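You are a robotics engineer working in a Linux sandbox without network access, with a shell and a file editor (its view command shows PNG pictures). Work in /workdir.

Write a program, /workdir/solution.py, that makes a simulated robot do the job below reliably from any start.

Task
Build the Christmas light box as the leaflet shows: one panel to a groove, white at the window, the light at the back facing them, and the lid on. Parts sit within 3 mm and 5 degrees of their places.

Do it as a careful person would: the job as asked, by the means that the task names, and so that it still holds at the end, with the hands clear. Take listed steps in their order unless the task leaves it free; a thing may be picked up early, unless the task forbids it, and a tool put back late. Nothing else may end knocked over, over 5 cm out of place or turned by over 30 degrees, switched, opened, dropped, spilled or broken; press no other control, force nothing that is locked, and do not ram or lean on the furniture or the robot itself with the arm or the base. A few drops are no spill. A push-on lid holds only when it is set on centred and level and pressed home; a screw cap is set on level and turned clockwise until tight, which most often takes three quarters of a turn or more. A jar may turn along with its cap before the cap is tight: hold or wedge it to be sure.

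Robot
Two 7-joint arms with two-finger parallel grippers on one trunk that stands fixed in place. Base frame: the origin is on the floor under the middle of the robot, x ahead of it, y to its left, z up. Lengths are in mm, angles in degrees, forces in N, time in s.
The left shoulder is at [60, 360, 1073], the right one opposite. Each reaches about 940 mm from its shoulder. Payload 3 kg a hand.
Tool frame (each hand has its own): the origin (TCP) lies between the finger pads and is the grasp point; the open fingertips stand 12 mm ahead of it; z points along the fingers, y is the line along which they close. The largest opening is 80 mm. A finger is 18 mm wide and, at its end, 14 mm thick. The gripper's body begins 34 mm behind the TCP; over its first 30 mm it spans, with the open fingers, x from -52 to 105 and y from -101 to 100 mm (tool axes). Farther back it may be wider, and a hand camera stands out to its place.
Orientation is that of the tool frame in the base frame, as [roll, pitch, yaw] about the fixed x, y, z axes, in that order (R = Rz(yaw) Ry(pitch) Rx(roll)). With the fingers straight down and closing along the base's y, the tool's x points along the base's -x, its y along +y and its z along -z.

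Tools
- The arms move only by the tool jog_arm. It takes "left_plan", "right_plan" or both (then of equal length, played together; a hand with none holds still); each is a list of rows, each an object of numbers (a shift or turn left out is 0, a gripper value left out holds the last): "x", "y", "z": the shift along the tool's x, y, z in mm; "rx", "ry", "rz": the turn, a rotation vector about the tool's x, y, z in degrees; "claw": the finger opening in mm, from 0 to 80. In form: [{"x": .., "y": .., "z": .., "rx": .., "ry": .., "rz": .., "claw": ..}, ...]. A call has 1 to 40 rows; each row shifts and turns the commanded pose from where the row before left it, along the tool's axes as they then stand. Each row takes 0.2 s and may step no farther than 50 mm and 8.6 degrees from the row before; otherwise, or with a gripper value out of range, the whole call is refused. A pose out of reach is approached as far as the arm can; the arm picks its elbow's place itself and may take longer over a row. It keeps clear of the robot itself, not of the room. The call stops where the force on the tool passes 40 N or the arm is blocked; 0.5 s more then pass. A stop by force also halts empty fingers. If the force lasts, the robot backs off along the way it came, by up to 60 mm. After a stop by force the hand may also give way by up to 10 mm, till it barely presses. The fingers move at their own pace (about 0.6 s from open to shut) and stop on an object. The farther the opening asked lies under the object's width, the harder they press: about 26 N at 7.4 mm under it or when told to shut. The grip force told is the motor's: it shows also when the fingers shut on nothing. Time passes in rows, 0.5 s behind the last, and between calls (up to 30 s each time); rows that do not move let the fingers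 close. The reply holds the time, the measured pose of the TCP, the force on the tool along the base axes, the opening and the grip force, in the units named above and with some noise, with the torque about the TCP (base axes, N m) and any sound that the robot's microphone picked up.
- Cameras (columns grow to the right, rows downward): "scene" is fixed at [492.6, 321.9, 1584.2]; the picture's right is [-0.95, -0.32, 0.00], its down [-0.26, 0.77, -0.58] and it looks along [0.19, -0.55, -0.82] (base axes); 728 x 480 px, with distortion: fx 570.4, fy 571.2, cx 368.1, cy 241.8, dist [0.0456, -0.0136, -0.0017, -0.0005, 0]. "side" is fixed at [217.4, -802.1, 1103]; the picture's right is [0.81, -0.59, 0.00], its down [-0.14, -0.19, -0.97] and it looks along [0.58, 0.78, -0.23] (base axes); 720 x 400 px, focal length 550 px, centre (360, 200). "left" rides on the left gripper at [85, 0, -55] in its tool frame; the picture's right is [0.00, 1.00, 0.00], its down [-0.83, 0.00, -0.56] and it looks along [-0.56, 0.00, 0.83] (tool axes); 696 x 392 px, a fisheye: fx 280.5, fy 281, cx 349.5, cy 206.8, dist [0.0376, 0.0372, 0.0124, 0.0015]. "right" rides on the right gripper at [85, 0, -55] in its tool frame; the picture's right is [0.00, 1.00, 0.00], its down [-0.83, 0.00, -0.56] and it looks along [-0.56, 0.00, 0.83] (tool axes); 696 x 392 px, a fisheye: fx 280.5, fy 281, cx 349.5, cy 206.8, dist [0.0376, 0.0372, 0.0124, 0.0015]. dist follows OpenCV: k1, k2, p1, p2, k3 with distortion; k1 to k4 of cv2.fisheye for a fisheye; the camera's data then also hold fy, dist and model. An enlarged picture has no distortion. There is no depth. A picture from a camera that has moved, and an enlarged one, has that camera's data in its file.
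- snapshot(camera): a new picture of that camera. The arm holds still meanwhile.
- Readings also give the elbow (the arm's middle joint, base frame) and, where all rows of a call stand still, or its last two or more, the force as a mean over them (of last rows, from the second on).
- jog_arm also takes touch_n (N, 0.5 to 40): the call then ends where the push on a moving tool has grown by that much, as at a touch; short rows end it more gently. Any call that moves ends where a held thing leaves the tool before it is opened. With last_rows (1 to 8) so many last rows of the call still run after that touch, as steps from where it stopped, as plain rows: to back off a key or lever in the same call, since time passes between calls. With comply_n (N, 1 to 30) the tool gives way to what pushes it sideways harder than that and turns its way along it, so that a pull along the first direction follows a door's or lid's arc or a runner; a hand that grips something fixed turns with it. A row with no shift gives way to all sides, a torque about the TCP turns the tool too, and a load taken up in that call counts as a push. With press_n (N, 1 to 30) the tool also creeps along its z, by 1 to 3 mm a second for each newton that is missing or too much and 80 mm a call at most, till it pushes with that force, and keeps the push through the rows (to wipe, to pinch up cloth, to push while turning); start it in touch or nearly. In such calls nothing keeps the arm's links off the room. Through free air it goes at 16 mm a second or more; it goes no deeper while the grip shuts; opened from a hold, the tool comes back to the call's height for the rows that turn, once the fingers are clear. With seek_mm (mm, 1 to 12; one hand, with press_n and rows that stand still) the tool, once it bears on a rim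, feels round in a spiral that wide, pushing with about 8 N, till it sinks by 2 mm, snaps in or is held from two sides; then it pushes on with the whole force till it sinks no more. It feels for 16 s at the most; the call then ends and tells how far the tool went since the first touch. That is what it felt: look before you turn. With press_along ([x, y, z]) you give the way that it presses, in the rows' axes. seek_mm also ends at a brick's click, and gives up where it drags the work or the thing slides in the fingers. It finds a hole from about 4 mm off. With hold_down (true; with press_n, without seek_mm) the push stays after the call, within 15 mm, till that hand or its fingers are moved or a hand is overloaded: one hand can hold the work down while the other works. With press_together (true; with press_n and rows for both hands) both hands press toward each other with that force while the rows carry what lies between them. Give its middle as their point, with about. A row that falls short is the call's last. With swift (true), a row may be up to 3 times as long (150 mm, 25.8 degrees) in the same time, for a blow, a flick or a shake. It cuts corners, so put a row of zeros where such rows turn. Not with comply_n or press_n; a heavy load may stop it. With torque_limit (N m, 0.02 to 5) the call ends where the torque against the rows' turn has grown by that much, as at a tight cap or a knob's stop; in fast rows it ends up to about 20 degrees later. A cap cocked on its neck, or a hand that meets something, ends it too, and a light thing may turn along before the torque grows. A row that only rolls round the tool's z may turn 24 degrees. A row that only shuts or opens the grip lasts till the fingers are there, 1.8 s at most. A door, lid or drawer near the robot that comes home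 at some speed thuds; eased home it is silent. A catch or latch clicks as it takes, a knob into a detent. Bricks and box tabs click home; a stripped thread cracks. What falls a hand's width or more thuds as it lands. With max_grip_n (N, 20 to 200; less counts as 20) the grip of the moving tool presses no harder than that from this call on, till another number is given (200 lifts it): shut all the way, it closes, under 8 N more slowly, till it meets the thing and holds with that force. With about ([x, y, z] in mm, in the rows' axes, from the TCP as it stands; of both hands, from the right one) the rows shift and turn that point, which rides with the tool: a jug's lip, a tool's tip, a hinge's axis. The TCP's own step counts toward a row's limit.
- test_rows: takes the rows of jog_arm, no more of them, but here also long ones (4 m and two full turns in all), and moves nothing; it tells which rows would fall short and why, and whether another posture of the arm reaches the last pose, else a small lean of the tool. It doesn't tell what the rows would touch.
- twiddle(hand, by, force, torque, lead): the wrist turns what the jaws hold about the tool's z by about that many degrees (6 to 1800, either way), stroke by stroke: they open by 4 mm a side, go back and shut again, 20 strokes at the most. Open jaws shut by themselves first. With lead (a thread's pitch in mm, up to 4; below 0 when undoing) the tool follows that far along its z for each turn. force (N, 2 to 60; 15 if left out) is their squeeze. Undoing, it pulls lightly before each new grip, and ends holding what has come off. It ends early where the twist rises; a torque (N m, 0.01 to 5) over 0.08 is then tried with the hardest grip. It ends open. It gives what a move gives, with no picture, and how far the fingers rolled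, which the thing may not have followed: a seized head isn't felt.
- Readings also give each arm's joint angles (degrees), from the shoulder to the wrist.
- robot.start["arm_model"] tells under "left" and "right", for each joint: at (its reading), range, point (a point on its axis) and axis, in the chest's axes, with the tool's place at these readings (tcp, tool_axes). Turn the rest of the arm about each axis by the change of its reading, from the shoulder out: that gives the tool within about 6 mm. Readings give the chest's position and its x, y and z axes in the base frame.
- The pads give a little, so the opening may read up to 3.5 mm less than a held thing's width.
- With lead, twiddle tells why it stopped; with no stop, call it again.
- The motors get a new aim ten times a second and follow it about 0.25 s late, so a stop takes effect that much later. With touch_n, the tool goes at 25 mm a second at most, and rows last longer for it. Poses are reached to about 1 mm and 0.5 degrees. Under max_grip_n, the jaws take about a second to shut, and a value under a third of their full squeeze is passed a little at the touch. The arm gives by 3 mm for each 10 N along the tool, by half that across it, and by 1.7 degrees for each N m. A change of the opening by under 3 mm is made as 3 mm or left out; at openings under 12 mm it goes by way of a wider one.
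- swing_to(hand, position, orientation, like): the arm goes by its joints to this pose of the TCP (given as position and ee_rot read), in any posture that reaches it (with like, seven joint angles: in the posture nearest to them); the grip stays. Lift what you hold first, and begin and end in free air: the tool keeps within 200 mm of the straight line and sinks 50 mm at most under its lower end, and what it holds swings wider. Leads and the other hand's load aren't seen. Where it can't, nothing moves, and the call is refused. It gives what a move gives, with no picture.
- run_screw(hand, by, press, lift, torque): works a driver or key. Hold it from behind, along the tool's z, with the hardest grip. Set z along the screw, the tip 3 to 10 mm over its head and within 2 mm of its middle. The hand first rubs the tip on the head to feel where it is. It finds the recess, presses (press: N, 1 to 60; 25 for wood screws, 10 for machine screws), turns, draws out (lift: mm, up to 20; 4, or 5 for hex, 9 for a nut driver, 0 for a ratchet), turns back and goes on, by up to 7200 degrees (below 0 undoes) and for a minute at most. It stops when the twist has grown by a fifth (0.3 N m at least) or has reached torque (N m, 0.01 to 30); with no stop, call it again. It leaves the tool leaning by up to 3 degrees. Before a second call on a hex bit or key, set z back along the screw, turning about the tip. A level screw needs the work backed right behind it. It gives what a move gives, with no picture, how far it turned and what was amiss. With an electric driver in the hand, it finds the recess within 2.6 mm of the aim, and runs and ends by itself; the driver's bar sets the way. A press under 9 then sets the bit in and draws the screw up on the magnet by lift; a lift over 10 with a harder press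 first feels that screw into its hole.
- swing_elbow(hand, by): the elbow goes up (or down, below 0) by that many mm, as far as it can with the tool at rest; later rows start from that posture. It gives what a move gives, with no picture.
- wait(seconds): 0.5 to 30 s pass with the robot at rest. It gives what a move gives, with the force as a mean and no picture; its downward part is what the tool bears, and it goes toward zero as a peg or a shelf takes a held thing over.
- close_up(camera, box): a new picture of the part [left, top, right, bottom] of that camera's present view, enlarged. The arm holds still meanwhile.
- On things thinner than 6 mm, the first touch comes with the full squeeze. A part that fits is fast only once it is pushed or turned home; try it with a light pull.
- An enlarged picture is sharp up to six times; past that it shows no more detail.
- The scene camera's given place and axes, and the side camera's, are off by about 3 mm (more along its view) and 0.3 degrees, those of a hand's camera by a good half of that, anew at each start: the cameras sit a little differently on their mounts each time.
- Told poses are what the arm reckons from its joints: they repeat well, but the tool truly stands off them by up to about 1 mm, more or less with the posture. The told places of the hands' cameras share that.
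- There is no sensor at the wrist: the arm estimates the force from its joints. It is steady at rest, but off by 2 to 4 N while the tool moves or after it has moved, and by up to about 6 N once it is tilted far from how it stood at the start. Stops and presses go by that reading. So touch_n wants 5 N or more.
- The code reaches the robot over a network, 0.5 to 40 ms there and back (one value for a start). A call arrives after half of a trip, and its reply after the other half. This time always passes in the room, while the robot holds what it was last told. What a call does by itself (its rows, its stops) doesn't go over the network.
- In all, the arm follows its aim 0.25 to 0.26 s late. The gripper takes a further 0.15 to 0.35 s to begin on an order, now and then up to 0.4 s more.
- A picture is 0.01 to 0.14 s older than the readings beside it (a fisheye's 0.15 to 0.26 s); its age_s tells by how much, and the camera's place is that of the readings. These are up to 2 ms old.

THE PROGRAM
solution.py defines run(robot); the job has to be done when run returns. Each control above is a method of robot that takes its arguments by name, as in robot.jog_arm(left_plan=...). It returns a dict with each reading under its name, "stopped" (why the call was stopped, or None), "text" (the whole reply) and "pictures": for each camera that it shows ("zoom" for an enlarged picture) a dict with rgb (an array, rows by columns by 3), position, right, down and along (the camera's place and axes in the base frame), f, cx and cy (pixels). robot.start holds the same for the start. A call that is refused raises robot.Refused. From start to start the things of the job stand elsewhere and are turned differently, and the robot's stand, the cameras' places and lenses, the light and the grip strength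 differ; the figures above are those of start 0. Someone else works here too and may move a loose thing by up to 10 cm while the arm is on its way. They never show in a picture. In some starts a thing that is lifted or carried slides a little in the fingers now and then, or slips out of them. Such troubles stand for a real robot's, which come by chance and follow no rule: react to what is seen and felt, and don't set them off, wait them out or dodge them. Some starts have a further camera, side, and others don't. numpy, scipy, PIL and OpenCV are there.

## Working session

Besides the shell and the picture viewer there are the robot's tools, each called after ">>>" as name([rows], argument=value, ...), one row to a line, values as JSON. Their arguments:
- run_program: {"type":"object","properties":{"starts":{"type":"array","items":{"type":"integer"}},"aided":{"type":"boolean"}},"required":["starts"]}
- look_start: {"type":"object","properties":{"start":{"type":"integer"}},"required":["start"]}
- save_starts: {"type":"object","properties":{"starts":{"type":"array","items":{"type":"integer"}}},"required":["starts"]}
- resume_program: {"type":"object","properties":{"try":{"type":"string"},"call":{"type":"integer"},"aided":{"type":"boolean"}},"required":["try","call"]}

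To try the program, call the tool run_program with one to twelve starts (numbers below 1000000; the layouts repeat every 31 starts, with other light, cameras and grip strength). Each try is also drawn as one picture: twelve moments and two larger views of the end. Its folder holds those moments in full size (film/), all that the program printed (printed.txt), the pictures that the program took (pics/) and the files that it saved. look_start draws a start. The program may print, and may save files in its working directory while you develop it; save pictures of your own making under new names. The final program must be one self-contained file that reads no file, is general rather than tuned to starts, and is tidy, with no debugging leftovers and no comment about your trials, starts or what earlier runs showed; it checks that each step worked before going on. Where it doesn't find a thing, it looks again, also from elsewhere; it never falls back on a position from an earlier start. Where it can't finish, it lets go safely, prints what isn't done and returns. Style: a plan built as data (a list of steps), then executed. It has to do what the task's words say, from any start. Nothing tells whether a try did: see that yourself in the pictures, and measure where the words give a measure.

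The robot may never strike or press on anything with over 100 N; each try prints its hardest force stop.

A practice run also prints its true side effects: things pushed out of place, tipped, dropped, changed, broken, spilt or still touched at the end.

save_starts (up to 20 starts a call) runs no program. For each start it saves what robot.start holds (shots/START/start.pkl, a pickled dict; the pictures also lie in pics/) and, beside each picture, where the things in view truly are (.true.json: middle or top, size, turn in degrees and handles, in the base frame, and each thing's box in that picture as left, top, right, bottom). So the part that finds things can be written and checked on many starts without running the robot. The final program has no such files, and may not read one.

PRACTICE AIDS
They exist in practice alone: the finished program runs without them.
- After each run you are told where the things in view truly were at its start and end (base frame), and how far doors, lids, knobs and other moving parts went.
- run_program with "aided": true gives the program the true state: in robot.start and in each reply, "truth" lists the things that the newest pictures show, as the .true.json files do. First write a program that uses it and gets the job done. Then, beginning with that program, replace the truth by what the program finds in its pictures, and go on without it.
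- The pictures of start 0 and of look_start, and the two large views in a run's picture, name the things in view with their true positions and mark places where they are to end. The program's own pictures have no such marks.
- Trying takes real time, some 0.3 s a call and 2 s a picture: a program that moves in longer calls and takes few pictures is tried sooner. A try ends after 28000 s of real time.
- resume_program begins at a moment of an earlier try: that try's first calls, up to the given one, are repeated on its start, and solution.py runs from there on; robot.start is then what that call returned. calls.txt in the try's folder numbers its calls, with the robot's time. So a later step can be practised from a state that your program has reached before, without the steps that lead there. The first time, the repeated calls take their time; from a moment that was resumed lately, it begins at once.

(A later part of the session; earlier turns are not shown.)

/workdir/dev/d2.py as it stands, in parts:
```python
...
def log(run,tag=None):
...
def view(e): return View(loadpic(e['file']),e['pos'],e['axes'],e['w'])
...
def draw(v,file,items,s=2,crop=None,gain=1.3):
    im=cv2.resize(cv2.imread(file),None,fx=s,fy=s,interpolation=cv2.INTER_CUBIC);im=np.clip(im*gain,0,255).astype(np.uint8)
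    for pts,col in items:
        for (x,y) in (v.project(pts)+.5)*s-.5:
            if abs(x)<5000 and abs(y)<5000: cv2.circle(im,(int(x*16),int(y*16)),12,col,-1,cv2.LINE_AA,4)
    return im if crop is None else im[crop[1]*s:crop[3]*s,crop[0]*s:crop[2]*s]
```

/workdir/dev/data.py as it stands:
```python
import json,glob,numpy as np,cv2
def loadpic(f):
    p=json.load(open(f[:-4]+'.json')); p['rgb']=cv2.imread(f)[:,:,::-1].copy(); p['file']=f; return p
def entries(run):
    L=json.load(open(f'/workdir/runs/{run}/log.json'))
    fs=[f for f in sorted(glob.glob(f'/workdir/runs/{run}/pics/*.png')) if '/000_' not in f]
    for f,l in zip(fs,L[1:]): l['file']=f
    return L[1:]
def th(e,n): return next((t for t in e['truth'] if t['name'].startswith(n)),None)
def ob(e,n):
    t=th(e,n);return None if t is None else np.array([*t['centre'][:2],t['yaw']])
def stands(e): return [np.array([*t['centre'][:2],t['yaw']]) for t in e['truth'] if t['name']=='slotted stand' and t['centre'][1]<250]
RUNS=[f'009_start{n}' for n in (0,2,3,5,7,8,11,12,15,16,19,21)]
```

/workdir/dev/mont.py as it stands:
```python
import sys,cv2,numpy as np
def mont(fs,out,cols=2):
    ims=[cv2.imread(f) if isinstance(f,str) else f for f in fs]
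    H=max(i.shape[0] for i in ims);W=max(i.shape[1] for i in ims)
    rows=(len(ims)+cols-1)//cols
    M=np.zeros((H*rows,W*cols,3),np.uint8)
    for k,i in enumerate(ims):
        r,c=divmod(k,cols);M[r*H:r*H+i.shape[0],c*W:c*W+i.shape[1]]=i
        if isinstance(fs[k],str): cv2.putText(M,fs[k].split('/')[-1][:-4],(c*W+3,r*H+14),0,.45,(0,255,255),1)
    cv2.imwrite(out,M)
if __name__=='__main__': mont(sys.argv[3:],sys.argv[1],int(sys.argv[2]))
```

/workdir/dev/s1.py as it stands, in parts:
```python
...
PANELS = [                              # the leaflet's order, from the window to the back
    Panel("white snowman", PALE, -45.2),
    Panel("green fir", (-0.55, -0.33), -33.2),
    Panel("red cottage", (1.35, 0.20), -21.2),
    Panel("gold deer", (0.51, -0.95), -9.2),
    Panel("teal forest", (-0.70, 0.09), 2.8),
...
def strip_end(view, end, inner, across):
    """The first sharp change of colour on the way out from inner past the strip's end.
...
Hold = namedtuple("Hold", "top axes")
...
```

>>> run_program(starts=[124,125,127,130,131,132,135,137,139,140,143,144], aided=true)

```text
start 124: the program ran to its end; ended at 269 s after 245 calls; force stops 0; side effects: none; picture: runs/018_start124/film.png
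truly, at the start (base frame, mm): light box case middle [819.0, -153.0, 789.0], turned -130.0 degrees; white snowman panel middle [617.0, 60.0, 793.0], turned -100.0 degrees; green fir panel middle [713.0, -338.0, 793.0], turned -86.0 degrees; red cottage panel middle [582.0, -347.0, 793.0], turned -86.0 degrees; gold deer panel middle [747.0, 38.0, 793.0], turned -100.0 degrees; teal forest panel middle [682.0, 49.0, 793.0], turned -100.0 degrees; purple mountain panel middle [648.0, -342.0, 793.0], turned -86.0 degrees; blue sky panel middle [812.0, 26.0, 793.0], turned -100.0 degrees; light panel middle [782.0, -333.0, 793.0], turned -86.0 degrees; red light box lid middle [631.0, -170.0, 757.0], turned -85.0 degrees; slotted stand middle [683.0, -340.0, 750.0], turned -86.0 degrees; low wall middle [707.0, 675.0, 774.0], turned -90.0 degrees; battery tea light middle [610.0, 300.0, 760.0], turned -90.0 degrees
truly, at the end (base frame, mm): light box case middle [814.0, -158.0, 789.0], turned -129.0 degrees; white snowman panel middle [779.0, -129.0, 791.0], turned -129.0 degrees; green fir panel middle [789.0, -137.0, 791.0], turned -129.0 degrees; red cottage panel middle [798.0, -144.0, 791.0], turned -129.0 degrees; gold deer panel middle [807.0, -152.0, 791.0], turned -129.0 degrees; teal forest panel middle [817.0, -160.0, 791.0], turned -129.0 degrees; purple mountain panel middle [826.0, -167.0, 791.0], turned -129.0 degrees; blue sky panel middle [835.0, -174.0, 791.0], turned -129.0 degrees; light panel middle [848.0, -185.0, 791.0], turned -129.0 degrees; red light box lid middle [814.0, -158.0, 844.0], turned -129.0 degrees; slotted stand middle [683.0, -340.0, 750.0], turned -86.0 degrees; low wall middle [707.0, 675.0, 774.0], turned -90.0 degrees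; battery tea light middle [610.0, 300.0, 760.0], turned -90.0 degrees
The light box is built.

start 125: the program ran to its end; ended at 264 s after 245 calls; force stops 0; side effects: none; picture: runs/018_start125/film.png
truly, at the start (base frame, mm): light box case middle [783.0, -155.0, 789.0], turned -92.0 degrees; white snowman panel middle [626.0, 4.0, 793.0], turned -90.0 degrees; green fir panel middle [763.0, -362.0, 793.0], turned -100.0 degrees; red cottage panel middle [633.0, -340.0, 793.0], turned -100.0 degrees; gold deer panel middle [758.0, 4.0, 793.0], turned -90.0 degrees; teal forest panel middle [692.0, 4.0, 793.0], turned -90.0 degrees; purple mountain panel middle [698.0, -351.0, 793.0], turned -100.0 degrees; blue sky panel middle [823.0, 4.0, 793.0], turned -90.0 degrees; light panel middle [831.0, -373.0, 793.0], turned -100.0 degrees; red light box lid middle [635.0, -173.0, 757.0], turned -93.0 degrees; low wall middle [707.0, 675.0, 774.0], turned -90.0 degrees
truly, at the end (base frame, mm): light box case middle [782.0, -161.0, 789.0], turned -90.0 degrees; white snowman panel middle [737.0, -161.0, 791.0], turned -90.0 degrees; green fir panel middle [750.0, -160.0, 791.0], turned -90.0 degrees; red cottage panel middle [761.0, -160.0, 791.0], turned -90.0 degrees; gold deer panel middle [774.0, -160.0, 791.0], turned -90.0 degrees; teal forest panel middle [785.0, -161.0, 791.0], turned -90.0 degrees; purple mountain panel middle [797.0, -160.0, 791.0], turned -90.0 degrees; blue sky panel middle [809.0, -160.0, 791.0], turned -90.0 degrees; light panel middle [826.0, -160.0, 791.0], turned -90.0 degrees; red light box lid middle [782.0, -161.0, 844.0], turned -90.0 degrees; slotted stand middle [733.0, -357.0,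 750.0], turned -100.0 degrees; low wall middle [707.0, 675.0, 774.0], turned -90.0 degrees
The light box is built.

start 127: the program ran to its end; ended at 300 s after 268 calls; force stops 0; side effects: none; picture: runs/018_start127/film.png
truly, at the start (base frame, mm): light box case middle [800.0, -165.0, 789.0], turned -90.0 degrees; white snowman panel middle [589.0, 16.0, 793.0], turned -96.0 degrees; green fir panel middle [753.0, -368.0, 793.0], turned -93.0 degrees; red cottage panel middle [621.0, -361.0, 793.0], turned -93.0 degrees; gold deer panel middle [720.0, 2.0, 793.0], turned -96.0 degrees; teal forest panel middle [654.0, 9.0, 793.0], turned -96.0 degrees; purple mountain panel middle [687.0, -365.0, 793.0], turned -93.0 degrees; blue sky panel middle [785.0, -5.0, 793.0], turned -96.0 degrees; light panel middle [822.0, -372.0, 793.0], turned -93.0 degrees; red light box lid middle [640.0, -177.0, 757.0], turned 18.0 degrees; tiny present middle [610.0, 230.0, 754.0], turned -90.0 degrees; slotted stand middle [690.0, 5.0, 750.0], turned -96.0 degrees; model lamp post middle [675.0, 230.0, 775.0], turned -90.0 degrees; slotted stand middle [723.0, -367.0, 750.0], turned -93.0 degrees; battery tea light middle [610.0, 300.0, 760.0], turned -90.0 degrees; gold tree middle [745.0, 230.0, 777.0], turned -90.0 degrees
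truly, at the end (base frame, mm): light box case middle [792.0, -170.0, 789.0], turned -95.0 degrees; white snowman panel middle [747.0, -167.0, 791.0], turned -95.0 degrees; green fir panel middle [759.0, -167.0, 791.0], turned -95.0 degrees; red cottage panel middle [771.0, -168.0, 791.0], turned -95.0 degrees; gold deer panel middle [783.0, -169.0, 791.0], turned -95.0 degrees; teal forest panel middle [795.0, -170.0, 791.0], turned -95.0 degrees; purple mountain panel middle [806.0, -171.0, 791.0], turned -95.0 degrees; blue sky panel middle [818.0, -172.0, 791.0], turned -95.0 degrees; light panel middle [835.0, -174.0, 791.0], turned -95.0 degrees; red light box lid middle [792.0, -171.0, 844.0], turned 85.0 degrees; slotted stand middle [723.0, -367.0, 750.0], turned -93.0 degrees; low wall middle [707.0, 675.0, 774.0], turned -90.0 degrees
Setback while trying to put the light panel in: the panel turned in the fingers.
The light box is built.

start 130: the program ran to its end; ended at 399 s after 274 calls; force stops 0; side effects: none; picture: runs/018_start130/film.png
truly, at the start (base frame, mm): light box case middle [801.0, -151.0, 789.0], turned 46.0 degrees; white snowman panel middle [613.0, 80.0, 793.0], turned -104.0 degrees; green fir panel middle [758.0, -368.0, 793.0], turned -97.0 degrees; red cottage panel middle [627.0, -353.0, 793.0], turned -97.0 degrees; gold deer panel middle [741.0, 48.0, 793.0], turned -104.0 degrees; teal forest panel middle [677.0, 64.0, 793.0], turned -104.0 degrees; purple mountain panel middle [692.0, -360.0, 793.0], turned -97.0 degrees; blue sky panel middle [805.0, 32.0, 793.0], turned -104.0 degrees; light panel middle [826.0, -376.0, 793.0], turned -97.0 degrees; red light box lid middle [619.0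, -167.0, 757.0], turned 73.0 degrees; slotted stand middle [727.0, -365.0, 750.0], turned -97.0 degrees; low wall middle [707.0, 675.0, 774.0], turned -90.0 degrees
truly, at the end (base frame, mm): light box case middle [755.0, -157.0, 789.0], turned 26.0 degrees; white snowman panel middle [774.0, -197.0, 791.0], turned 26.0 degrees; green fir panel middle [770.0, -186.0, 791.0], turned 27.0 degrees; red cottage panel middle [764.0, -175.0, 791.0], turned 27.0 degrees; gold deer panel middle [736.0, 0.0, 788.0], turned -104.0 degrees; teal forest panel middle [644.0, 59.0, 793.0], turned -104.0 degrees; purple mountain panel middle [692.0, -360.0, 793.0], turned -97.0 degrees; blue sky panel middle [779.0, 26.0, 793.0], turned -104.0 degrees; light panel middle [826.0, -376.0, 793.0], turned -97.0 degrees; red light box lid middle [583.0, -161.0, 757.0], turned 74.0 degrees; slotted stand middle [727.0, -365.0, 750.0], turned -97.0 degrees; low wall middle [707.0, 675.0, 774.0], turned -90.0 degrees
Setback while trying to put the gold deer panel in: stopped in row 6 (right hand): the held thing left the tool; the commanded pose is now the measured one.
Setback while trying to put the gold deer panel in: the fingers closed to 0.0 mm, not on the 2.0 mm expected.
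Setback while trying to put the gold deer panel in: the fingers closed to 0.0 mm, not on the 2.0 mm expected.
Setback while trying to put the gold deer panel in: the fingers closed to 0.0 mm, not on the 2.0 mm expected.
Setback while trying to put the gold deer panel in: the fingers closed to 0.0 mm, not on the 2.0 mm expected.
Setback while trying to put the gold deer panel in: the fingers closed to 0.0 mm, not on the 2.0 mm expected.
Not done: put the gold deer panel in; put the teal forest panel in; put the purple mountain panel in; put the blue sky panel in; put the light panel in; put the lid on.

start 131: the program ran to its end; ended at 306 s after 271 calls; force stops 0; side effects: none; picture: runs/018_start131/film.png
truly, at the start (base frame, mm): light box case middle [783.0, -196.0, 789.0], turned -90.0 degrees; white snowman panel middle [668.0, 68.0, 793.0], turned -105.0 degrees; green fir panel middle [735.0, -376.0, 793.0], turned -97.0 degrees; red cottage panel middle [604.0, -359.0, 793.0], turned -97.0 degrees; gold deer panel middle [795.0, 34.0, 793.0], turned -105.0 degrees; teal forest panel middle [731.0, 51.0, 793.0], turned -105.0 degrees; purple mountain panel middle [670.0, -368.0, 793.0], turned -97.0 degrees; blue sky panel middle [859.0, 17.0, 793.0], turned -105.0 degrees; light panel middle [803.0, -385.0, 793.0], turned -97.0 degrees; red light box lid middle [628.0, -182.0, 757.0], turned -174.0 degrees; slotted stand middle [705.0, -372.0, 750.0], turned -97.0 degrees; low wall middle [707.0, 675.0, 774.0], turned -90.0 degrees; battery tea light middle [610.0, 300.0, 760.0], turned -90.0 degrees; low wall middle [753.0, 675.0, 774.0], turned -90.0 degrees; snowman figure middle [680.0, 305.0, 770.0], turned -90.0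 degrees; wall stand middle [730.0, 675.0, 749.0], turned -90.0 degrees
truly, at the end (base frame, mm): light box case middle [783.0, -200.0, 789.0], turned -90.0 degrees; white snowman panel middle [737.0, -201.0, 791.0], turned -90.0 degrees; green fir panel middle [750.0, -200.0, 791.0], turned -90.0 degrees; red cottage panel middle [762.0, -200.0, 791.0], turned -90.0 degrees; gold deer panel middle [774.0, -200.0, 791.0], turned -90.0 degrees; teal forest panel middle [786.0, -200.0, 791.0], turned -90.0 degrees; purple mountain panel middle [798.0, -200.0, 791.0], turned -90.0 degrees; blue sky panel middle [810.0, -199.0, 791.0], turned -89.0 degrees; light panel middle [826.0, -200.0, 791.0], turned -90.0 degrees; red light box lid middle [783.0, -200.0, 844.0], turned -89.0 degrees; low wall middle [707.0, 675.0, 774.0], turned -90.0 degrees; slotted stand middle [706.0, -372.0, 750.0], turned -98.0 degrees; battery tea light middle [610.0, 300.0, 760.0], turned -90.0 degrees; snowman figure middle [680.0, 305.0, 770.0], turned -90.0 degrees; low wall middle [753.0, 675.0, 774.0], turned -90.0 degrees; wall stand middle [730.0, 675.0, 749.0], turned -90.0 degrees
Setback while trying to put the light panel in: the panel turned in the fingers.
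The light box is built.

start 132: the program ran to its end; ended at 377 s after 314 calls; force stops 0; side effects: none; picture: runs/018_start132/film.png
truly, at the start (base frame, mm): light box case middle [812.0, -147.0, 789.0], turned -78.0 degrees; white snowman panel middle [672.0, 48.0, 793.0], turned -86.0 degrees; green fir panel middle [755.0, -332.0, 793.0], turned -97.0 degrees; red cottage panel middle [624.0, -315.0, 793.0], turned -97.0 degrees; gold deer panel middle [804.0, 56.0, 793.0], turned -86.0 degrees; teal forest panel middle [738.0, 52.0, 793.0], turned -86.0 degrees; purple mountain panel middle [690.0, -324.0, 793.0], turned -97.0 degrees; blue sky panel middle [870.0, 60.0, 793.0], turned -86.0 degrees; light panel middle [823.0, -341.0, 793.0], turned -97.0 degrees; red light box lid middle [633.0, -115.0, 757.0], turned 12.0 degrees; low wall middle [707.0, 675.0, 774.0], turned -90.0 degrees; slotted stand middle [725.0, -328.0, 750.0], turned -97.0 degrees; battery tea light middle [610.0, 300.0, 760.0], turned -90.0 degrees; low wall middle [753.0, 675.0, 774.0], turned -90.0 degrees; wall stand middle [730.0, 675.0, 749.0], turned -90.0 degrees; snowy base middle [755.0, 470.0, 749.0], turned -90.0 degrees
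truly, at the end (base frame, mm): light box case middle [783.0, -147.0, 789.0], turned -87.0 degrees; white snowman panel middle [738.0, -150.0, 791.0], turned -87.0 degrees; green fir panel middle [750.0, -149.0, 791.0], turned -87.0 degrees; red cottage panel middle [762.0, -148.0, 791.0], turned -87.0 degrees; gold deer panel middle [774.0, -147.0, 791.0], turned -87.0 degrees; teal forest panel middle [786.0, -147.0, 791.0], turned -87.0 degrees; purple mountain panel middle [798.0, -146.0, 791.0], turned -87.0 degrees; blue sky panel middle [810.0, -146.0, 791.0], turned -87.0 degrees; light panel middle [826.0, -144.0, 791.0], turned -87.0 degrees; red light box lid middle [783.0, -147.0, 844.0], turned 93.0 degrees; low wall middle [707.0, 675.0, 774.0], turned -90.0 degrees; slotted stand middle [724.0, -328.0, 750.0], turned -97.0 degrees; battery tea light middle [610.0, 300.0, 760.0], turned -90.0 degrees; low wall middle [753.0, 675.0, 774.0], turned -90.0 degrees; wall stand middle [730.0, 675.0, 749.0], turned -90.0 degrees; snowy base middle [755.0, 470.0, 749.0], turned -90.0 degrees
Setback while trying to put the green fir panel in: stopped in row 5 (right hand): the held thing left the tool; the commanded pose is now the measured one.
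Setback while trying to put the gold deer panel in: the hand met something on its way down to the left stand.
The light box is built.

start 135: the program ran to its end; ended at 348 s after 265 calls; force stops 0; side effects: none; picture: runs/018_start135/film.png
truly, at the start (base frame, mm): light box case middle [856.0, -229.0, 789.0], turned 91.0 degrees; white snowman panel middle [650.0, 20.0, 793.0], turned -98.0 degrees; green fir panel middle [763.0, -423.0, 793.0], turned -94.0 degrees; red cottage panel middle [632.0, -413.0, 793.0], turned -94.0 degrees; gold deer panel middle [781.0, 1.0, 793.0], turned -98.0 degrees; teal forest panel middle [716.0, 10.0, 793.0], turned -98.0 degrees; purple mountain panel middle [698.0, -418.0, 793.0], turned -94.0 degrees; blue sky panel middle [846.0, -9.0, 793.0], turned -98.0 degrees; light panel middle [832.0, -428.0, 793.0], turned -94.0 degrees; red light box lid middle [682.0, -244.0, 757.0], turned -77.0 degrees; tiny present middle [660.0, 180.0, 754.0], turned -90.0 degrees; model lamp post middle [725.0, 180.0, 775.0], turned -90.0 degrees; slotted stand middle [751.0, 5.0, 750.0], turned -98.0 degrees; battery tea light middle [660.0, 250.0, 760.0], turned -90.0 degrees; gold tree middle [795.0, 180.0, 777.0], turned -90.0 degrees; snowman figure middle [730.0, 255.0, 770.0], turned -90.0 degrees
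truly, at the end (base frame, mm): light box case middle [805.0, -242.0, 789.0], turned 112.0 degrees; white snowman panel middle [847.0, -225.0, 791.0], turned 112.0 degrees; green fir panel middle [836.0, -229.0, 791.0], turned 112.0 degrees; red cottage panel middle [824.0, -234.0, 791.0], turned 112.0 degrees; gold deer panel middle [813.0, -239.0, 791.0], turned 112.0 degrees; teal forest panel middle [802.0, -243.0, 791.0], turned 112.0 degrees; purple mountain panel middle [791.0, -248.0, 791.0], turned 112.0 degrees; blue sky panel middle [780.0, -252.0, 791.0], turned 112.0 degrees; light panel middle [765.0, -258.0, 791.0], turned 112.0 degrees; red light box lid middle [805.0, -243.0, 844.0], turned -68.0 degrees; slotted stand middle [733.0, -421.0, 750.0], turned -94.0 degrees
The light box is built.

start 137: the program ran to its end; ended at 280 s after 254 calls; force stops 0; side effects: none; picture: runs/018_start137/film.png
truly, at the start (base frame, mm): light box case middle [812.0, -146.0, 789.0], turned -97.0 degrees; white snowman panel middle [635.0, 75.0, 793.0], turned -104.0 degrees; green fir panel middle [783.0, -347.0, 793.0], turned -85.0 degrees; red cottage panel middle [651.0, -357.0, 793.0], turned -85.0 degrees; gold deer panel middle [763.0, 43.0, 793.0], turned -104.0 degrees; teal forest panel middle [699.0, 59.0, 793.0], turned -104.0 degrees; purple mountain panel middle [717.0, -352.0, 793.0], turned -85.0 degrees; blue sky panel middle [827.0, 27.0, 793.0], turned -104.0 degrees; light panel middle [851.0, -342.0, 793.0], turned -85.0 degrees; red light box lid middle [633.0, -153.0, 757.0], turned 107.0 degrees; low wall middle [707.0, 675.0, 774.0], turned -90.0 degrees; battery tea light middle [610.0, 300.0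, 760.0], turned -90.0 degrees; low wall middle [753.0, 675.0, 774.0], turned -90.0 degrees; wall stand middle [730.0, 675.0, 749.0], turned -90.0 degrees; snowy base middle [755.0, 470.0, 749.0], turned -90.0 degrees; snowman figure middle [680.0, 305.0, 770.0], turned -90.0 degrees
truly, at the end (base frame, mm): light box case middle [799.0, -153.0, 789.0], turned -101.0 degrees; white snowman panel middle [755.0, -145.0, 791.0], turned -101.0 degrees; green fir panel middle [767.0, -147.0, 791.0], turned -101.0 degrees; red cottage panel middle [779.0, -150.0, 791.0], turned -101.0 degrees; gold deer panel middle [791.0, -152.0, 791.0], turned -101.0 degrees; teal forest panel middle [803.0, -153.0, 791.0], turned -101.0 degrees; purple mountain panel middle [814.0, -156.0, 791.0], turned -101.0 degrees; blue sky panel middle [826.0, -158.0, 791.0], turned -101.0 degrees; light panel middle [842.0, -161.0, 791.0], turned -101.0 degrees; red light box lid middle [798.0, -153.0, 844.0], turned 79.0 degrees; low wall middle [707.0, 675.0, 774.0], turned -90.0 degrees; slotted stand middle [754.0, -350.0, 750.0], turned -85.0 degrees; battery tea light middle [610.0, 300.0, 760.0], turned -90.0 degrees; low wall middle [753.0, 675.0, 774.0], turned -90.0 degrees; wall stand middle [730.0, 675.0, 749.0], turned -90.0 degrees; snowy base middle [755.0, 470.0, 749.0], turned -90.0 degrees
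The light box is built.

start 139: the program ran to its end; ended at 297 s after 265 calls; force stops 0; side effects: none; picture: runs/018_start139/film.png
truly, at the start (base frame, mm): light box case middle [814.0, -151.0, 789.0], turned -49.0 degrees; white snowman panel middle [588.0, 66.0, 793.0], turned -97.0 degrees; green fir panel middle [745.0, -336.0, 793.0], turned -89.0 degrees; red cottage panel middle [613.0, -339.0, 793.0], turned -89.0 degrees; gold deer panel middle [719.0, 51.0, 793.0], turned -97.0 degrees; teal forest panel middle [654.0, 58.0, 793.0], turned -97.0 degrees; purple mountain panel middle [679.0, -338.0, 793.0], turned -89.0 degrees; blue sky panel middle [785.0, 43.0, 793.0], turned -97.0 degrees; light panel middle [813.0, -335.0, 793.0], turned -89.0 degrees; red light box lid middle [636.0, -130.0, 757.0], turned -86.0 degrees; slotted stand middle [714.0, -337.0, 750.0], turned -89.0 degrees; tiny present middle [610.0, 230.0, 754.0], turned -90.0 degrees; model lamp post middle [675.0, 230.0, 775.0], turned -90.0 degrees; slotted stand middle [689.0, 54.0, 750.0], turned -97.0 degrees; battery tea light middle [610.0, 300.0, 760.0], turned -90.0 degrees; snowman figure middle [680.0, 305.0, 770.0], turned -90.0 degrees
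truly, at the end (base frame, mm): light box case middle [769.0, -154.0, 789.0], turned -68.0 degrees; white snowman panel middle [727.0, -170.0, 791.0], turned -68.0 degrees; green fir panel middle [738.0, -166.0, 791.0], turned -68.0 degrees; red cottage panel middle [749.0, -161.0, 791.0], turned -68.0 degrees; gold deer panel middle [760.0, -156.0, 791.0], turned -68.0 degrees; teal forest panel middle [772.0, -152.0, 791.0], turned -68.0 degrees; purple mountain panel middle [782.0, -148.0, 791.0], turned -68.0 degrees; blue sky panel middle [794.0, -144.0, 791.0], turned -68.0 degrees; light panel middle [809.0, -137.0, 791.0], turned -68.0 degrees; red light box lid middle [769.0, -154.0, 844.0], turned -68.0 degrees; slotted stand middle [715.0, -337.0, 750.0], turned -89.0 degrees; low wall middle [707.0, 675.0, 774.0], turned -90.0 degrees
The light box is built.

start 140: the program ran to its end; ended at 342 s after 286 calls; force stops 0; side effects: none; picture: runs/018_start140/film.png
truly, at the start (base frame, mm): light box case middle [840.0, -178.0, 789.0], turned -90.0 degrees; white snowman panel middle [649.0, 32.0, 793.0], turned -87.0 degrees; green fir panel middle [737.0, -371.0, 793.0], turned -97.0 degrees; red cottage panel middle [606.0, -355.0, 793.0], turned -97.0 degrees; gold deer panel middle [781.0, 38.0, 793.0], turned -87.0 degrees; teal forest panel middle [715.0, 35.0, 793.0], turned -87.0 degrees; purple mountain panel middle [672.0, -363.0, 793.0], turned -97.0 degrees; blue sky panel middle [847.0, 41.0, 793.0], turned -87.0 degrees; light panel middle [805.0, -380.0, 793.0], turned -97.0 degrees; red light box lid middle [689.0, -156.0, 757.0], turned -73.0 degrees; low wall middle [707.0, 675.0, 774.0], turned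 -90.0 degrees; battery tea light middle [610.0, 300.0, 760.0], turned -90.0 degrees; slotted stand middle [707.0, -368.0, 750.0], turned -97.0 degrees; wall stand middle [730.0, 675.0, 749.0], turned -90.0 degrees; low wall middle [753.0, 675.0, 774.0], turned -90.0 degrees; snowy base middle [755.0, 470.0, 749.0], turned -90.0 degrees
truly, at the end (base frame, mm): light box case middle [807.0, -188.0, 789.0], turned -104.0 degrees; white snowman panel middle [763.0, -176.0, 791.0], turned -104.0 degrees; green fir panel middle [775.0, -180.0, 791.0], turned -104.0 degrees; red cottage panel middle [787.0, -183.0, 791.0], turned -104.0 degrees; gold deer panel middle [799.0, -185.0, 791.0], turned -104.0 degrees; teal forest panel middle [810.0, -188.0, 791.0], turned -104.0 degrees; purple mountain panel middle [822.0, -191.0, 791.0], turned -104.0 degrees; blue sky panel middle [833.0, -194.0, 791.0], turned -104.0 degrees; light panel middle [850.0, -198.0, 791.0], turned -104.0 degrees; red light box lid middle [806.0, -188.0, 844.0], turned -104.0 degrees; low wall middle [707.0, 675.0, 774.0], turned -90.0 degrees; slotted stand middle [707.0, -368.0, 750.0], turned -97.0 degrees; battery tea light middle [610.0, 300.0, 760.0], turned -90.0 degrees; wall stand middle [730.0, 675.0, 749.0], turned -90.0 degrees; low wall middle [753.0, 675.0, 774.0], turned -90.0 degrees; snowy base middle [755.0, 470.0, 749.0], turned -90.0 degrees
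Setback while trying to put the lid on: the hand met something on its way down to the lid.
The light box is built.

start 143: the program ran to its end; ended at 342 s after 288 calls; force stops 0; side effects: none; picture: runs/018_start143/film.png
truly, at the start (base frame, mm): light box case middle [795.0, -161.0, 789.0], turned -29.0 degrees; white snowman panel middle [594.0, 79.0, 793.0], turned -105.0 degrees; green fir panel middle [793.0, -349.0, 793.0], turned -79.0 degrees; red cottage panel middle [663.0, -374.0, 793.0], turned -79.0 degrees; gold deer panel middle [722.0, 44.0, 793.0], turned -105.0 degrees; teal forest panel middle [658.0, 62.0, 793.0], turned -105.0 degrees; purple mountain panel middle [728.0, -361.0, 793.0], turned -79.0 degrees; blue sky panel middle [785.0, 27.0, 793.0], turned -105.0 degrees; light panel middle [860.0, -336.0, 793.0], turned -79.0 degrees; red light box lid middle [611.0, -164.0, 757.0], turned -81.0 degrees; slotted stand middle [763.0, -355.0, 750.0], turned -79.0 degrees; model lamp post middle [675.0, 230.0, 775.0], turned -90.0 degrees; tiny present middle [610.0, 230.0, 754.0], turned -90.0 degrees; slotted stand middle [692.0, 52.0, 750.0], turned -105.0 degrees; gold tree middle [745.0, 230.0, 777.0], turned -90.0 degrees; snowman figure middle [680.0, 305.0, 770.0], turned -90.0 degrees
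truly, at the end (base frame, mm): light box case middle [757.0, -176.0, 789.0], turned -33.0 degrees; white snowman panel middle [733.0, -214.0, 791.0], turned -33.0 degrees; green fir panel middle [740.0, -203.0, 791.0], turned -33.0 degrees; red cottage panel middle [746.0, -193.0, 791.0], turned -32.0 degrees; gold deer panel middle [752.0, -183.0, 791.0], turned -33.0 degrees; teal forest panel middle [759.0, -173.0, 791.0], turned -32.0 degrees; purple mountain panel middle [765.0, -163.0, 791.0], turned -33.0 degrees; blue sky panel middle [772.0, -154.0, 791.0], turned -33.0 degrees; light panel middle [781.0, -138.0, 791.0], turned -33.0 degrees; red light box lid middle [757.0, -176.0, 844.0], turned -33.0 degrees; slotted stand middle [763.0, -352.0, 750.0], turned -79.0 degrees; low wall middle [707.0, 675.0, 774.0], turned -90.0 degrees
Setback while trying to bring the case within reach: the lid is not where it was.
The light box is built.

start 144: the program ran to its end; ended at 281 s after 254 calls; force stops 0; side effects: none; picture: runs/018_start144/film.png
truly, at the start (base frame, mm): light box case middle [797.0, -145.0, 789.0], turned -82.0 degrees; white snowman panel middle [620.0, 84.0, 793.0], turned -106.0 degrees; green fir panel middle [751.0, -349.0, 793.0], turned -96.0 degrees; red cottage panel middle [620.0, -334.0, 793.0], turned -96.0 degrees; gold deer panel middle [747.0, 48.0, 793.0], turned -106.0 degrees; teal forest panel middle [684.0, 66.0, 793.0], turned -106.0 degrees; purple mountain panel middle [686.0, -341.0, 793.0], turned -96.0 degrees; blue sky panel middle [810.0, 29.0, 793.0], turned -106.0 degrees; light panel middle [819.0, -356.0, 793.0], turned -96.0 degrees; red light box lid middle [633.0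, -145.0, 757.0], turned -87.0 degrees; slotted stand middle [721.0, -345.0, 750.0], turned -96.0 degrees; low wall middle [707.0, 675.0, 774.0], turned -90.0 degrees
truly, at the end (base frame, mm): light box case middle [788.0, -156.0, 789.0], turned -86.0 degrees; white snowman panel middle [743.0, -158.0, 791.0], turned -87.0 degrees; green fir panel middle [755.0, -158.0, 791.0], turned -86.0 degrees; red cottage panel middle [767.0, -157.0, 791.0], turned -86.0 degrees; gold deer panel middle [779.0, -156.0, 791.0], turned -86.0 degrees; teal forest panel middle [791.0, -155.0, 791.0], turned -86.0 degrees; purple mountain panel middle [803.0, -155.0, 791.0], turned -86.0 degrees; blue sky panel middle [815.0, -154.0, 791.0], turned -87.0 degrees; light panel middle [832.0, -153.0, 791.0], turned -87.0 degrees; red light box lid middle [788.0, -156.0, 844.0], turned -86.0 degrees; slotted stand middle [721.0, -345.0, 750.0], turned -96.0 degrees; low wall middle [707.0, 675.0, 774.0], turned -90.0 degrees
The light box is built.
```

```bash
cd /workdir/runs; for r in 018_start130 018_start127 018_start131 018_start132 018_start140; do echo == $r; grep -B5 -A8 -E "SETBACK" $r/notes.txt | sed -E 's/stopped in row ([0-9]+) \(right hand\): (.{22}).*\[(.*)\] \[/row \1 \2 [\3] [/' | cut -c1-165 | head -$([ $r = 018_start132 ] && echo 28 || echo 14); done
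```

```text
== 018_start130
113   141   filling 0.99 true [0.2 1.1 0. ] tilt 0
113   141 put the gold deer panel in
115   146   track left stand [ 677.8   51.  -104.1] moved [0.4 0.2 0.1] err [-1.2  1.  -0.1] dz 0.6 0.96
120   154 STOP row 6 the held thing left th [723.0, -8.4, 949.8] [-0.4, 0.3, 0.0] 0.00
120   154 TEXT ['heard: thud']
120   154 SETBACK stopped in row 6 (right hand): the held thing left the tool; the commanded pose is now the measured one
145   189   LOCATE gold  [770.   -6.9 816.2] [-50.7   0.9   0.4] 0.88 err [-1.2 -0.1  1.3] true [736.0, 0.0, 788.0] tilt 52
145   189   retrieval None
147   195   track left stand [ 677.    51.4 -104.1] moved [-1.2  1.1  0.1] err [-2.   1.4 -0.1] dz 0.3 0.92
150   199 SETBACK the fingers closed to 0.0 mm, not on the 2.0 mm expected
175   237   LOCATE gold  [770.2  -6.9 815.1] [-51.2   1.5   0.7] 0.85 err [-0.9 -0.6  1.9] true [736.0, 0.0, 788.0] tilt 52
175   237   retrieval None
177   243   track left stand [ 676.8   51.8 -104.1] moved [-1.4  1.6 -0. ] err [-2.2  1.8 -0.1] dz 0.4 0.91
180   248 SETBACK the fingers closed to 0.0 mm, not on the 2.0 mm expected
== 018_start127
207   222   held light slid [ 0.7 -0.3 -0.2] [-0.4 -0.6  0.1] 0.8986373 err [-0.1  0.4  0. ] tilt 4.2/4
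207   222   track case [ 791.7 -168.1  -95.3] moved [-0.   0.3  0. ] err [-0.3 -0.1 -0.3] dz 0.7 0.85
209   225   far 0.12 tilt 3
211   226   far 0.07 tilt 4
213   228   far 3.97 tilt 1
213   228 SETBACK the panel turned in the fingers
231   254   held light slid [0.8 0.2 0. ] [-0.3 -0.6  0.1] 0.9058425 err [ 0.1  0.4 -0.6] tilt 4.0/3
231   254   track case [ 791.4 -169.3  -95. ] moved [-0.   0.5  0.1] err [-0.6 -0.3  0. ] dz 0.1 0.88
235   256   held light slid [ 0.9 -0.4 -0.4] [-0.4 -0.5  0.1] 0.89932597 err [0.4 0.4 0.1] tilt 3.9/3
235   256   track case [ 791.6 -169.7  -95. ] moved [ 0.2 -0.5 -0. ] err [-0.4 -0.7  0. ] dz 0.7 0.85
237   258   far 0.44 tilt 4
239   259   far 0.21 tilt 4
241   261   far 0.00 tilt 1
245   266   track case [ 791.6 -170.5  -94.7] moved [-0.  -0.8  0.3] err [-0.4 -0.5  0.3] dz 0.9 0.91
== 018_start131
201   213   track case [ 780.6 -197.1  -89.8] moved [ 0.  -0.1  0. ] err [-0.4 -0.1  0.2] dz -1.3 0.87
205   215   held light slid [-0.9  1.   1.3] [-0.2 -0.2  0.4] 0.8849148 err [-0.1  0.9  1.2] tilt 4.2/4
205   215   track case [ 780.4 -196.7  -89.8] moved [-0.2  0.4  0. ] err [-0.6  0.3  0.2] dz -1.1 0.86
207   217   far 0.45 tilt 4
209   218   far 5.27 tilt 4
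209   218 SETBACK the panel turned in the fingers
227   244   held light slid [-0.8  1.1  1.4] [-0.2 -0.4  0.5] 0.8716195 err [-0.4  1.5  1.7] tilt 4.2/4
227   244   track case [ 781.4 -198.5  -90.5] moved [ 0.5  2.1 -0.1] err [-0.6  0.5 -0.5] dz -1.3 0.89
231   246   held light slid [-0.3  1.   0.1] [-0.2 -0.8  0.5] 0.89597213 err [-0.4  1.2  0.5] tilt 4.1/3
231   246   track case [ 781.5 -198.3  -90.5] moved [ 0.2  0.2 -0. ] err [-0.5  0.7 -0.5] dz -1.0 0.88
233   248   far 1.89 tilt 4
235   249   far 1.80 tilt 3
237   251   far 0.31 tilt 1
241   256   track case [ 781.8 -199.8  -89.9] moved [ 0.3 -1.6  0.6] err [-1.2  0.2  0.1] dz -1.6 0.92
== 018_start132
 56    73   track case [ 786.  -146.1  -88.1] moved [-0.7  0.3 -0.2] err [ 1.  -1.1 -0.1] dz 1.3 0.96
 56    73   filling 0.85 true [-0.6  0.2  0. ] tilt 0
 56    73 put the green fir panel in
 58    76   track right stand [ 724.4 -328.9  -97.4] moved [ 0.7 -2.   0. ] err [-0.6 -0.9 -0.4] dz 1.7 0.97
 62    82 STOP row 5 the held thing left th [756.3, -332.6, 932.7] [-0.1, 1.4, 0.4] 0.00
 62    82 SETBACK stopped in row 5 (right hand): the held thing left the tool; the commanded pose is now the measured one
 87   116   LOCATE green [ 761.8 -331.2  840.1] [-1.   0.1  0. ] 0.52 err [-1.9 -0.7 -1.1] true [760.0, -333.0, 793.0] tilt 3
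 89   121   track right stand [ 724.6 -328.8  -97.4] moved [ 0.8 -1.7 -0. ] err [ 0.6 -0.8 -0.4] dz 2.6 0.97
 97   130   held green slid [ 0.  -0.5 -2.4] [-0.2 -0.3  0.2] 0.9578055 err [ 1.5 -0.8 -1.8] tilt 4.7/4
 97   130   track case [ 786.  -146.2  -88. ] moved [ 1.4 -2.2  0.1] err [ 1.  -1.2 -0. ] dz 2.3 0.94
101   132   held green slid [ 0.4 -0.4 -2.5] [-0.3 -0.   0.2] 0.9327236 err [ 1.3 -0.5 -2. ] tilt 3.8/4
101   132   track case [ 785.9 -146.5  -88. ] moved [-0.1 -0.3  0. ] err [ 0.9 -1.5 -0. ] dz 1.7 0.96
103   134   far 0.21 tilt 4
105   135   far 0.21 tilt 4
--
135   164   track case [ 784.5 -146.8  -87.8] moved [-0.7 -0.6  0.2] err [ 0.5 -0.8  0.2] dz 2.3 0.96
135   164   filling 0.99 true [-0.7  0.2  0. ] tilt 0
135   164 put the gold deer panel in
137   167   track left stand [623.9  38.6 -86.6] moved [-8.3 -2.5  0.1] err [-32.1  -3.4   0.4] dz 2.0 0.67
139   170 STOP row 2 the force on the tool  [657.3, 39.9, 852.4] [0.9, 1.4, 2.1] 34.00
139   170 SETBACK the hand met something on its way down to the left stand
164   208   LOCATE gold  [678.9  43.7 840. ] [ 7.2  0.1 -0. ] 0.47 err [ 0.   0.1 -1.4] true [685.0, 44.0, 793.0] tilt 6
166   214   track left stand [656.3  41.1 -86.7] moved [-0.  -1.5 -0.1] err [ 0.3 -0.9  0.3] dz 2.5 0.92
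174   222   held gold  slid [ 0.5 -0.4 -2.4] [-0.3 -0.   0.1] 0.9851679 err [ 1.7 -0.7 -2.7] tilt 4.1/4
174   222   track case [ 784.6 -147.   -87.7] moved [ 0.6 -2.1 -0. ] err [ 0.6 -1.   0.3] dz 1.7 0.94
178   224   held gold  slid [ 0.3 -0.4 -2.3] [-0.3 -0.1  0.2] 0.9954128 err [ 1.4 -0.2 -2.2] tilt 4.2/4
178   224   track case [ 784.4 -147.1  -87.8] moved [-0.3 -0.2 -0. ] err [ 0.4 -1.1  0.2] dz 1.6 0.91
180   226   far 0.21 tilt 4
== 018_start140
233   256 put the lid on
235   261   track case [ 807.8 -185.9 -104. ] moved [2.6 2.5 0. ] err [0.8 2.1 0. ] dz 0.9 0.97
237   262   track case [ 807.8 -186.  -104. ] moved [-0.  -0.2 -0. ] err [0.8 2.  0. ] dz 0.6 0.93
239   265   track lid [ 659.3 -147.2  -73.5] moved [-0.7 -0.8 -0. ] err [-0.7  1.8  0.5] dz -0.2 1.00
241   269 STOP row 4 the force on the tool  [659.3, -146.5, 766.4] [-0.7, 1.4, 0.4] 52.90
241   269 SETBACK the hand met something on its way down to the lid
258   296   track case [ 808.  -185.9 -104. ] moved [ 1.1 -0.2  0.1] err [ 1.   2.1 -0. ] dz 1.8 0.97
260   298   track case [ 807.8 -186.2 -104. ] moved [-0.2 -0.3  0. ] err [ 0.8  1.8 -0. ] dz 0.2 0.92
262   301   track lid [ 659.7 -147.6  -73.6] moved [ 0.2 -0.3 -0. ] err [-0.3  1.4  0.4] dz -0.5 1.00
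267   308   heldlid moved [-0.2  1.9 -0. ] dz 1.1 [-0.1  0. ] 0.98 err [-0.4  1.4  0.4] z 878.0 (880.0, 0)
269   310   heldlid moved [ 0.4 -0.1 -0. ] dz -0.5 [0.3 0.3] 0.99 err [0.8 1.3 0.2] z 863.1 (866.0, 0)
271   315 STOP row 16 the force on the tool  [807.0, -187.5, 854.3] [-1.0, 1.3, 0.1] 20.80
275   320   heldlid moved [-1.  -0.1  0.2] dz -9.2 [-0.2  0. ] 0.95 err [0.9 1.7 0.2] z 840.8 (844.0, 0)
275   320 let go
```

```bash
cd /workdir/dev; cat > t25.py <<'E'
from d2 import *
ims=[];F=[];S=[]
for r in sorted(glob.glob('/workdir/runs/01[678]_*')):
    L=log(r.split('/')[-1])
    for e in L:
        if e['tag']=='far':
            F.append((e['name'],e['d']))
            if e['d']>2.2:
                print(e['run'],e['call'],e['name'],round(e['d'],1))
                v=view(e);h=Hold(*map(np.array,e['hold']));pn=next(p for p in PANELS if p.name==e['name'])
                top,ax=v.position+v.axes@h.top,v.axes@h.axes;end,corner=top+np.outer((-.5,.5),ax[:,0])*124
                px,way,f=strip_end(v,end,corner,ax[:,1]*pn.thickness)
                im=draw(v,e['file'],[(end[None],(0,255,0))],s=1,gain=1.8);cv2.circle(im,tuple(px.astype(int)),5,(0,0,255),1);ims.append(im[:,150:550])
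        if e['tag']=='track': S.append((round(e['share'],2),e['name'],e['run'][4:],e['call'],np.round(e['got']-e['pose'],0).tolist()))
for n in set(f[0] for f in F): print(n,np.percentile([f[1] for f in F if f[0]==n],[50,90,99,100]))
for n in('stand','case','lid'): print(n,*sorted(s for s in S if n in s[1])[:7],sep='\n  ')
mont(ims[:10],'/tmp/a.png',5)
E
OMP_NUM_THREADS=1 python t25.py
```

```text
018_start125 209 light 2.5
018_start127 213 light 4.0
018_start131 209 light 5.3
018_start143 130 red cottage 2.4
red cottage [0.3 0.5 1.9 2.4]
green fir [0.2 0.5 0.6 0.6]
blue sky [0.2 0.5 0.7 0.8]
light [0.5 1.9 4.7 5.3]
purple mountain [0.2 0.4 0.6 0.6]
gold deer [0.2 0.5 0.7 0.8]
white snowman [0.2 0.4 0.7 0.7]
teal forest [0.2 0.3 0.6 0.7]
stand
  (0.67, 'left stand', 'start132', 137, [-8.0, -3.0, 0.0])
  (0.68, 'left stand', 'start98', 199, [10.0, 1.0, 0.0])
  (0.72, 'right stand', 'start104', 430, [-1.0, 4.0, -0.0])
  (0.73, 'right stand', 'start104', 400, [-0.0, 4.0, -0.0])
  (0.75, 'right stand', 'start104', 370, [-0.0, 3.0, -0.0])
  (0.76, 'right stand', 'start104', 460, [1.0, 3.0, -0.0])
  (0.76, 'right stand', 'start104', 490, [-0.0, 4.0, -0.0])
case
  (0.79, 'case', 'start103', 125, [1.0, -3.0, 0.0])
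  (0.82, 'case', 'start103', 157, [1.0, -3.0, 0.0])
  (0.82, 'case', 'start103', 189, [1.0, -3.0, 0.0])
  (0.83, 'case', 'start103', 93, [2.0, -3.0, 0.0])
  (0.83, 'case', 'start143', 244, [0.0, -1.0, 0.0])
  (0.83, 'case', 'start93', 93, [-0.0, 1.0, -0.0])
  (0.83, 'case', 'start97', 325, [-5.0, 1.0, -0.0])
lid
  (0.17, 'lid', 'start143', 18, [3.0, -10.0, 3.0])
  (0.68, 'lid', 'start103', 441, [-2.0, 0.0, 0.0])
  (0.68, 'lid', 'start143', 264, [-1.0, 0.0, -0.0])
  (0.72, 'lid', 'start125', 221, [-2.0, 0.0, 0.0])
  (0.72, 'lid', 'start143', 44, [-1.0, -2.0, 0.0])
  (0.73, 'lid', 'start124', 221, [-2.0, 1.0, -0.0])
  (0.73, 'lid', 'start139', 18, [-2.0, 1.0, -0.0])
```

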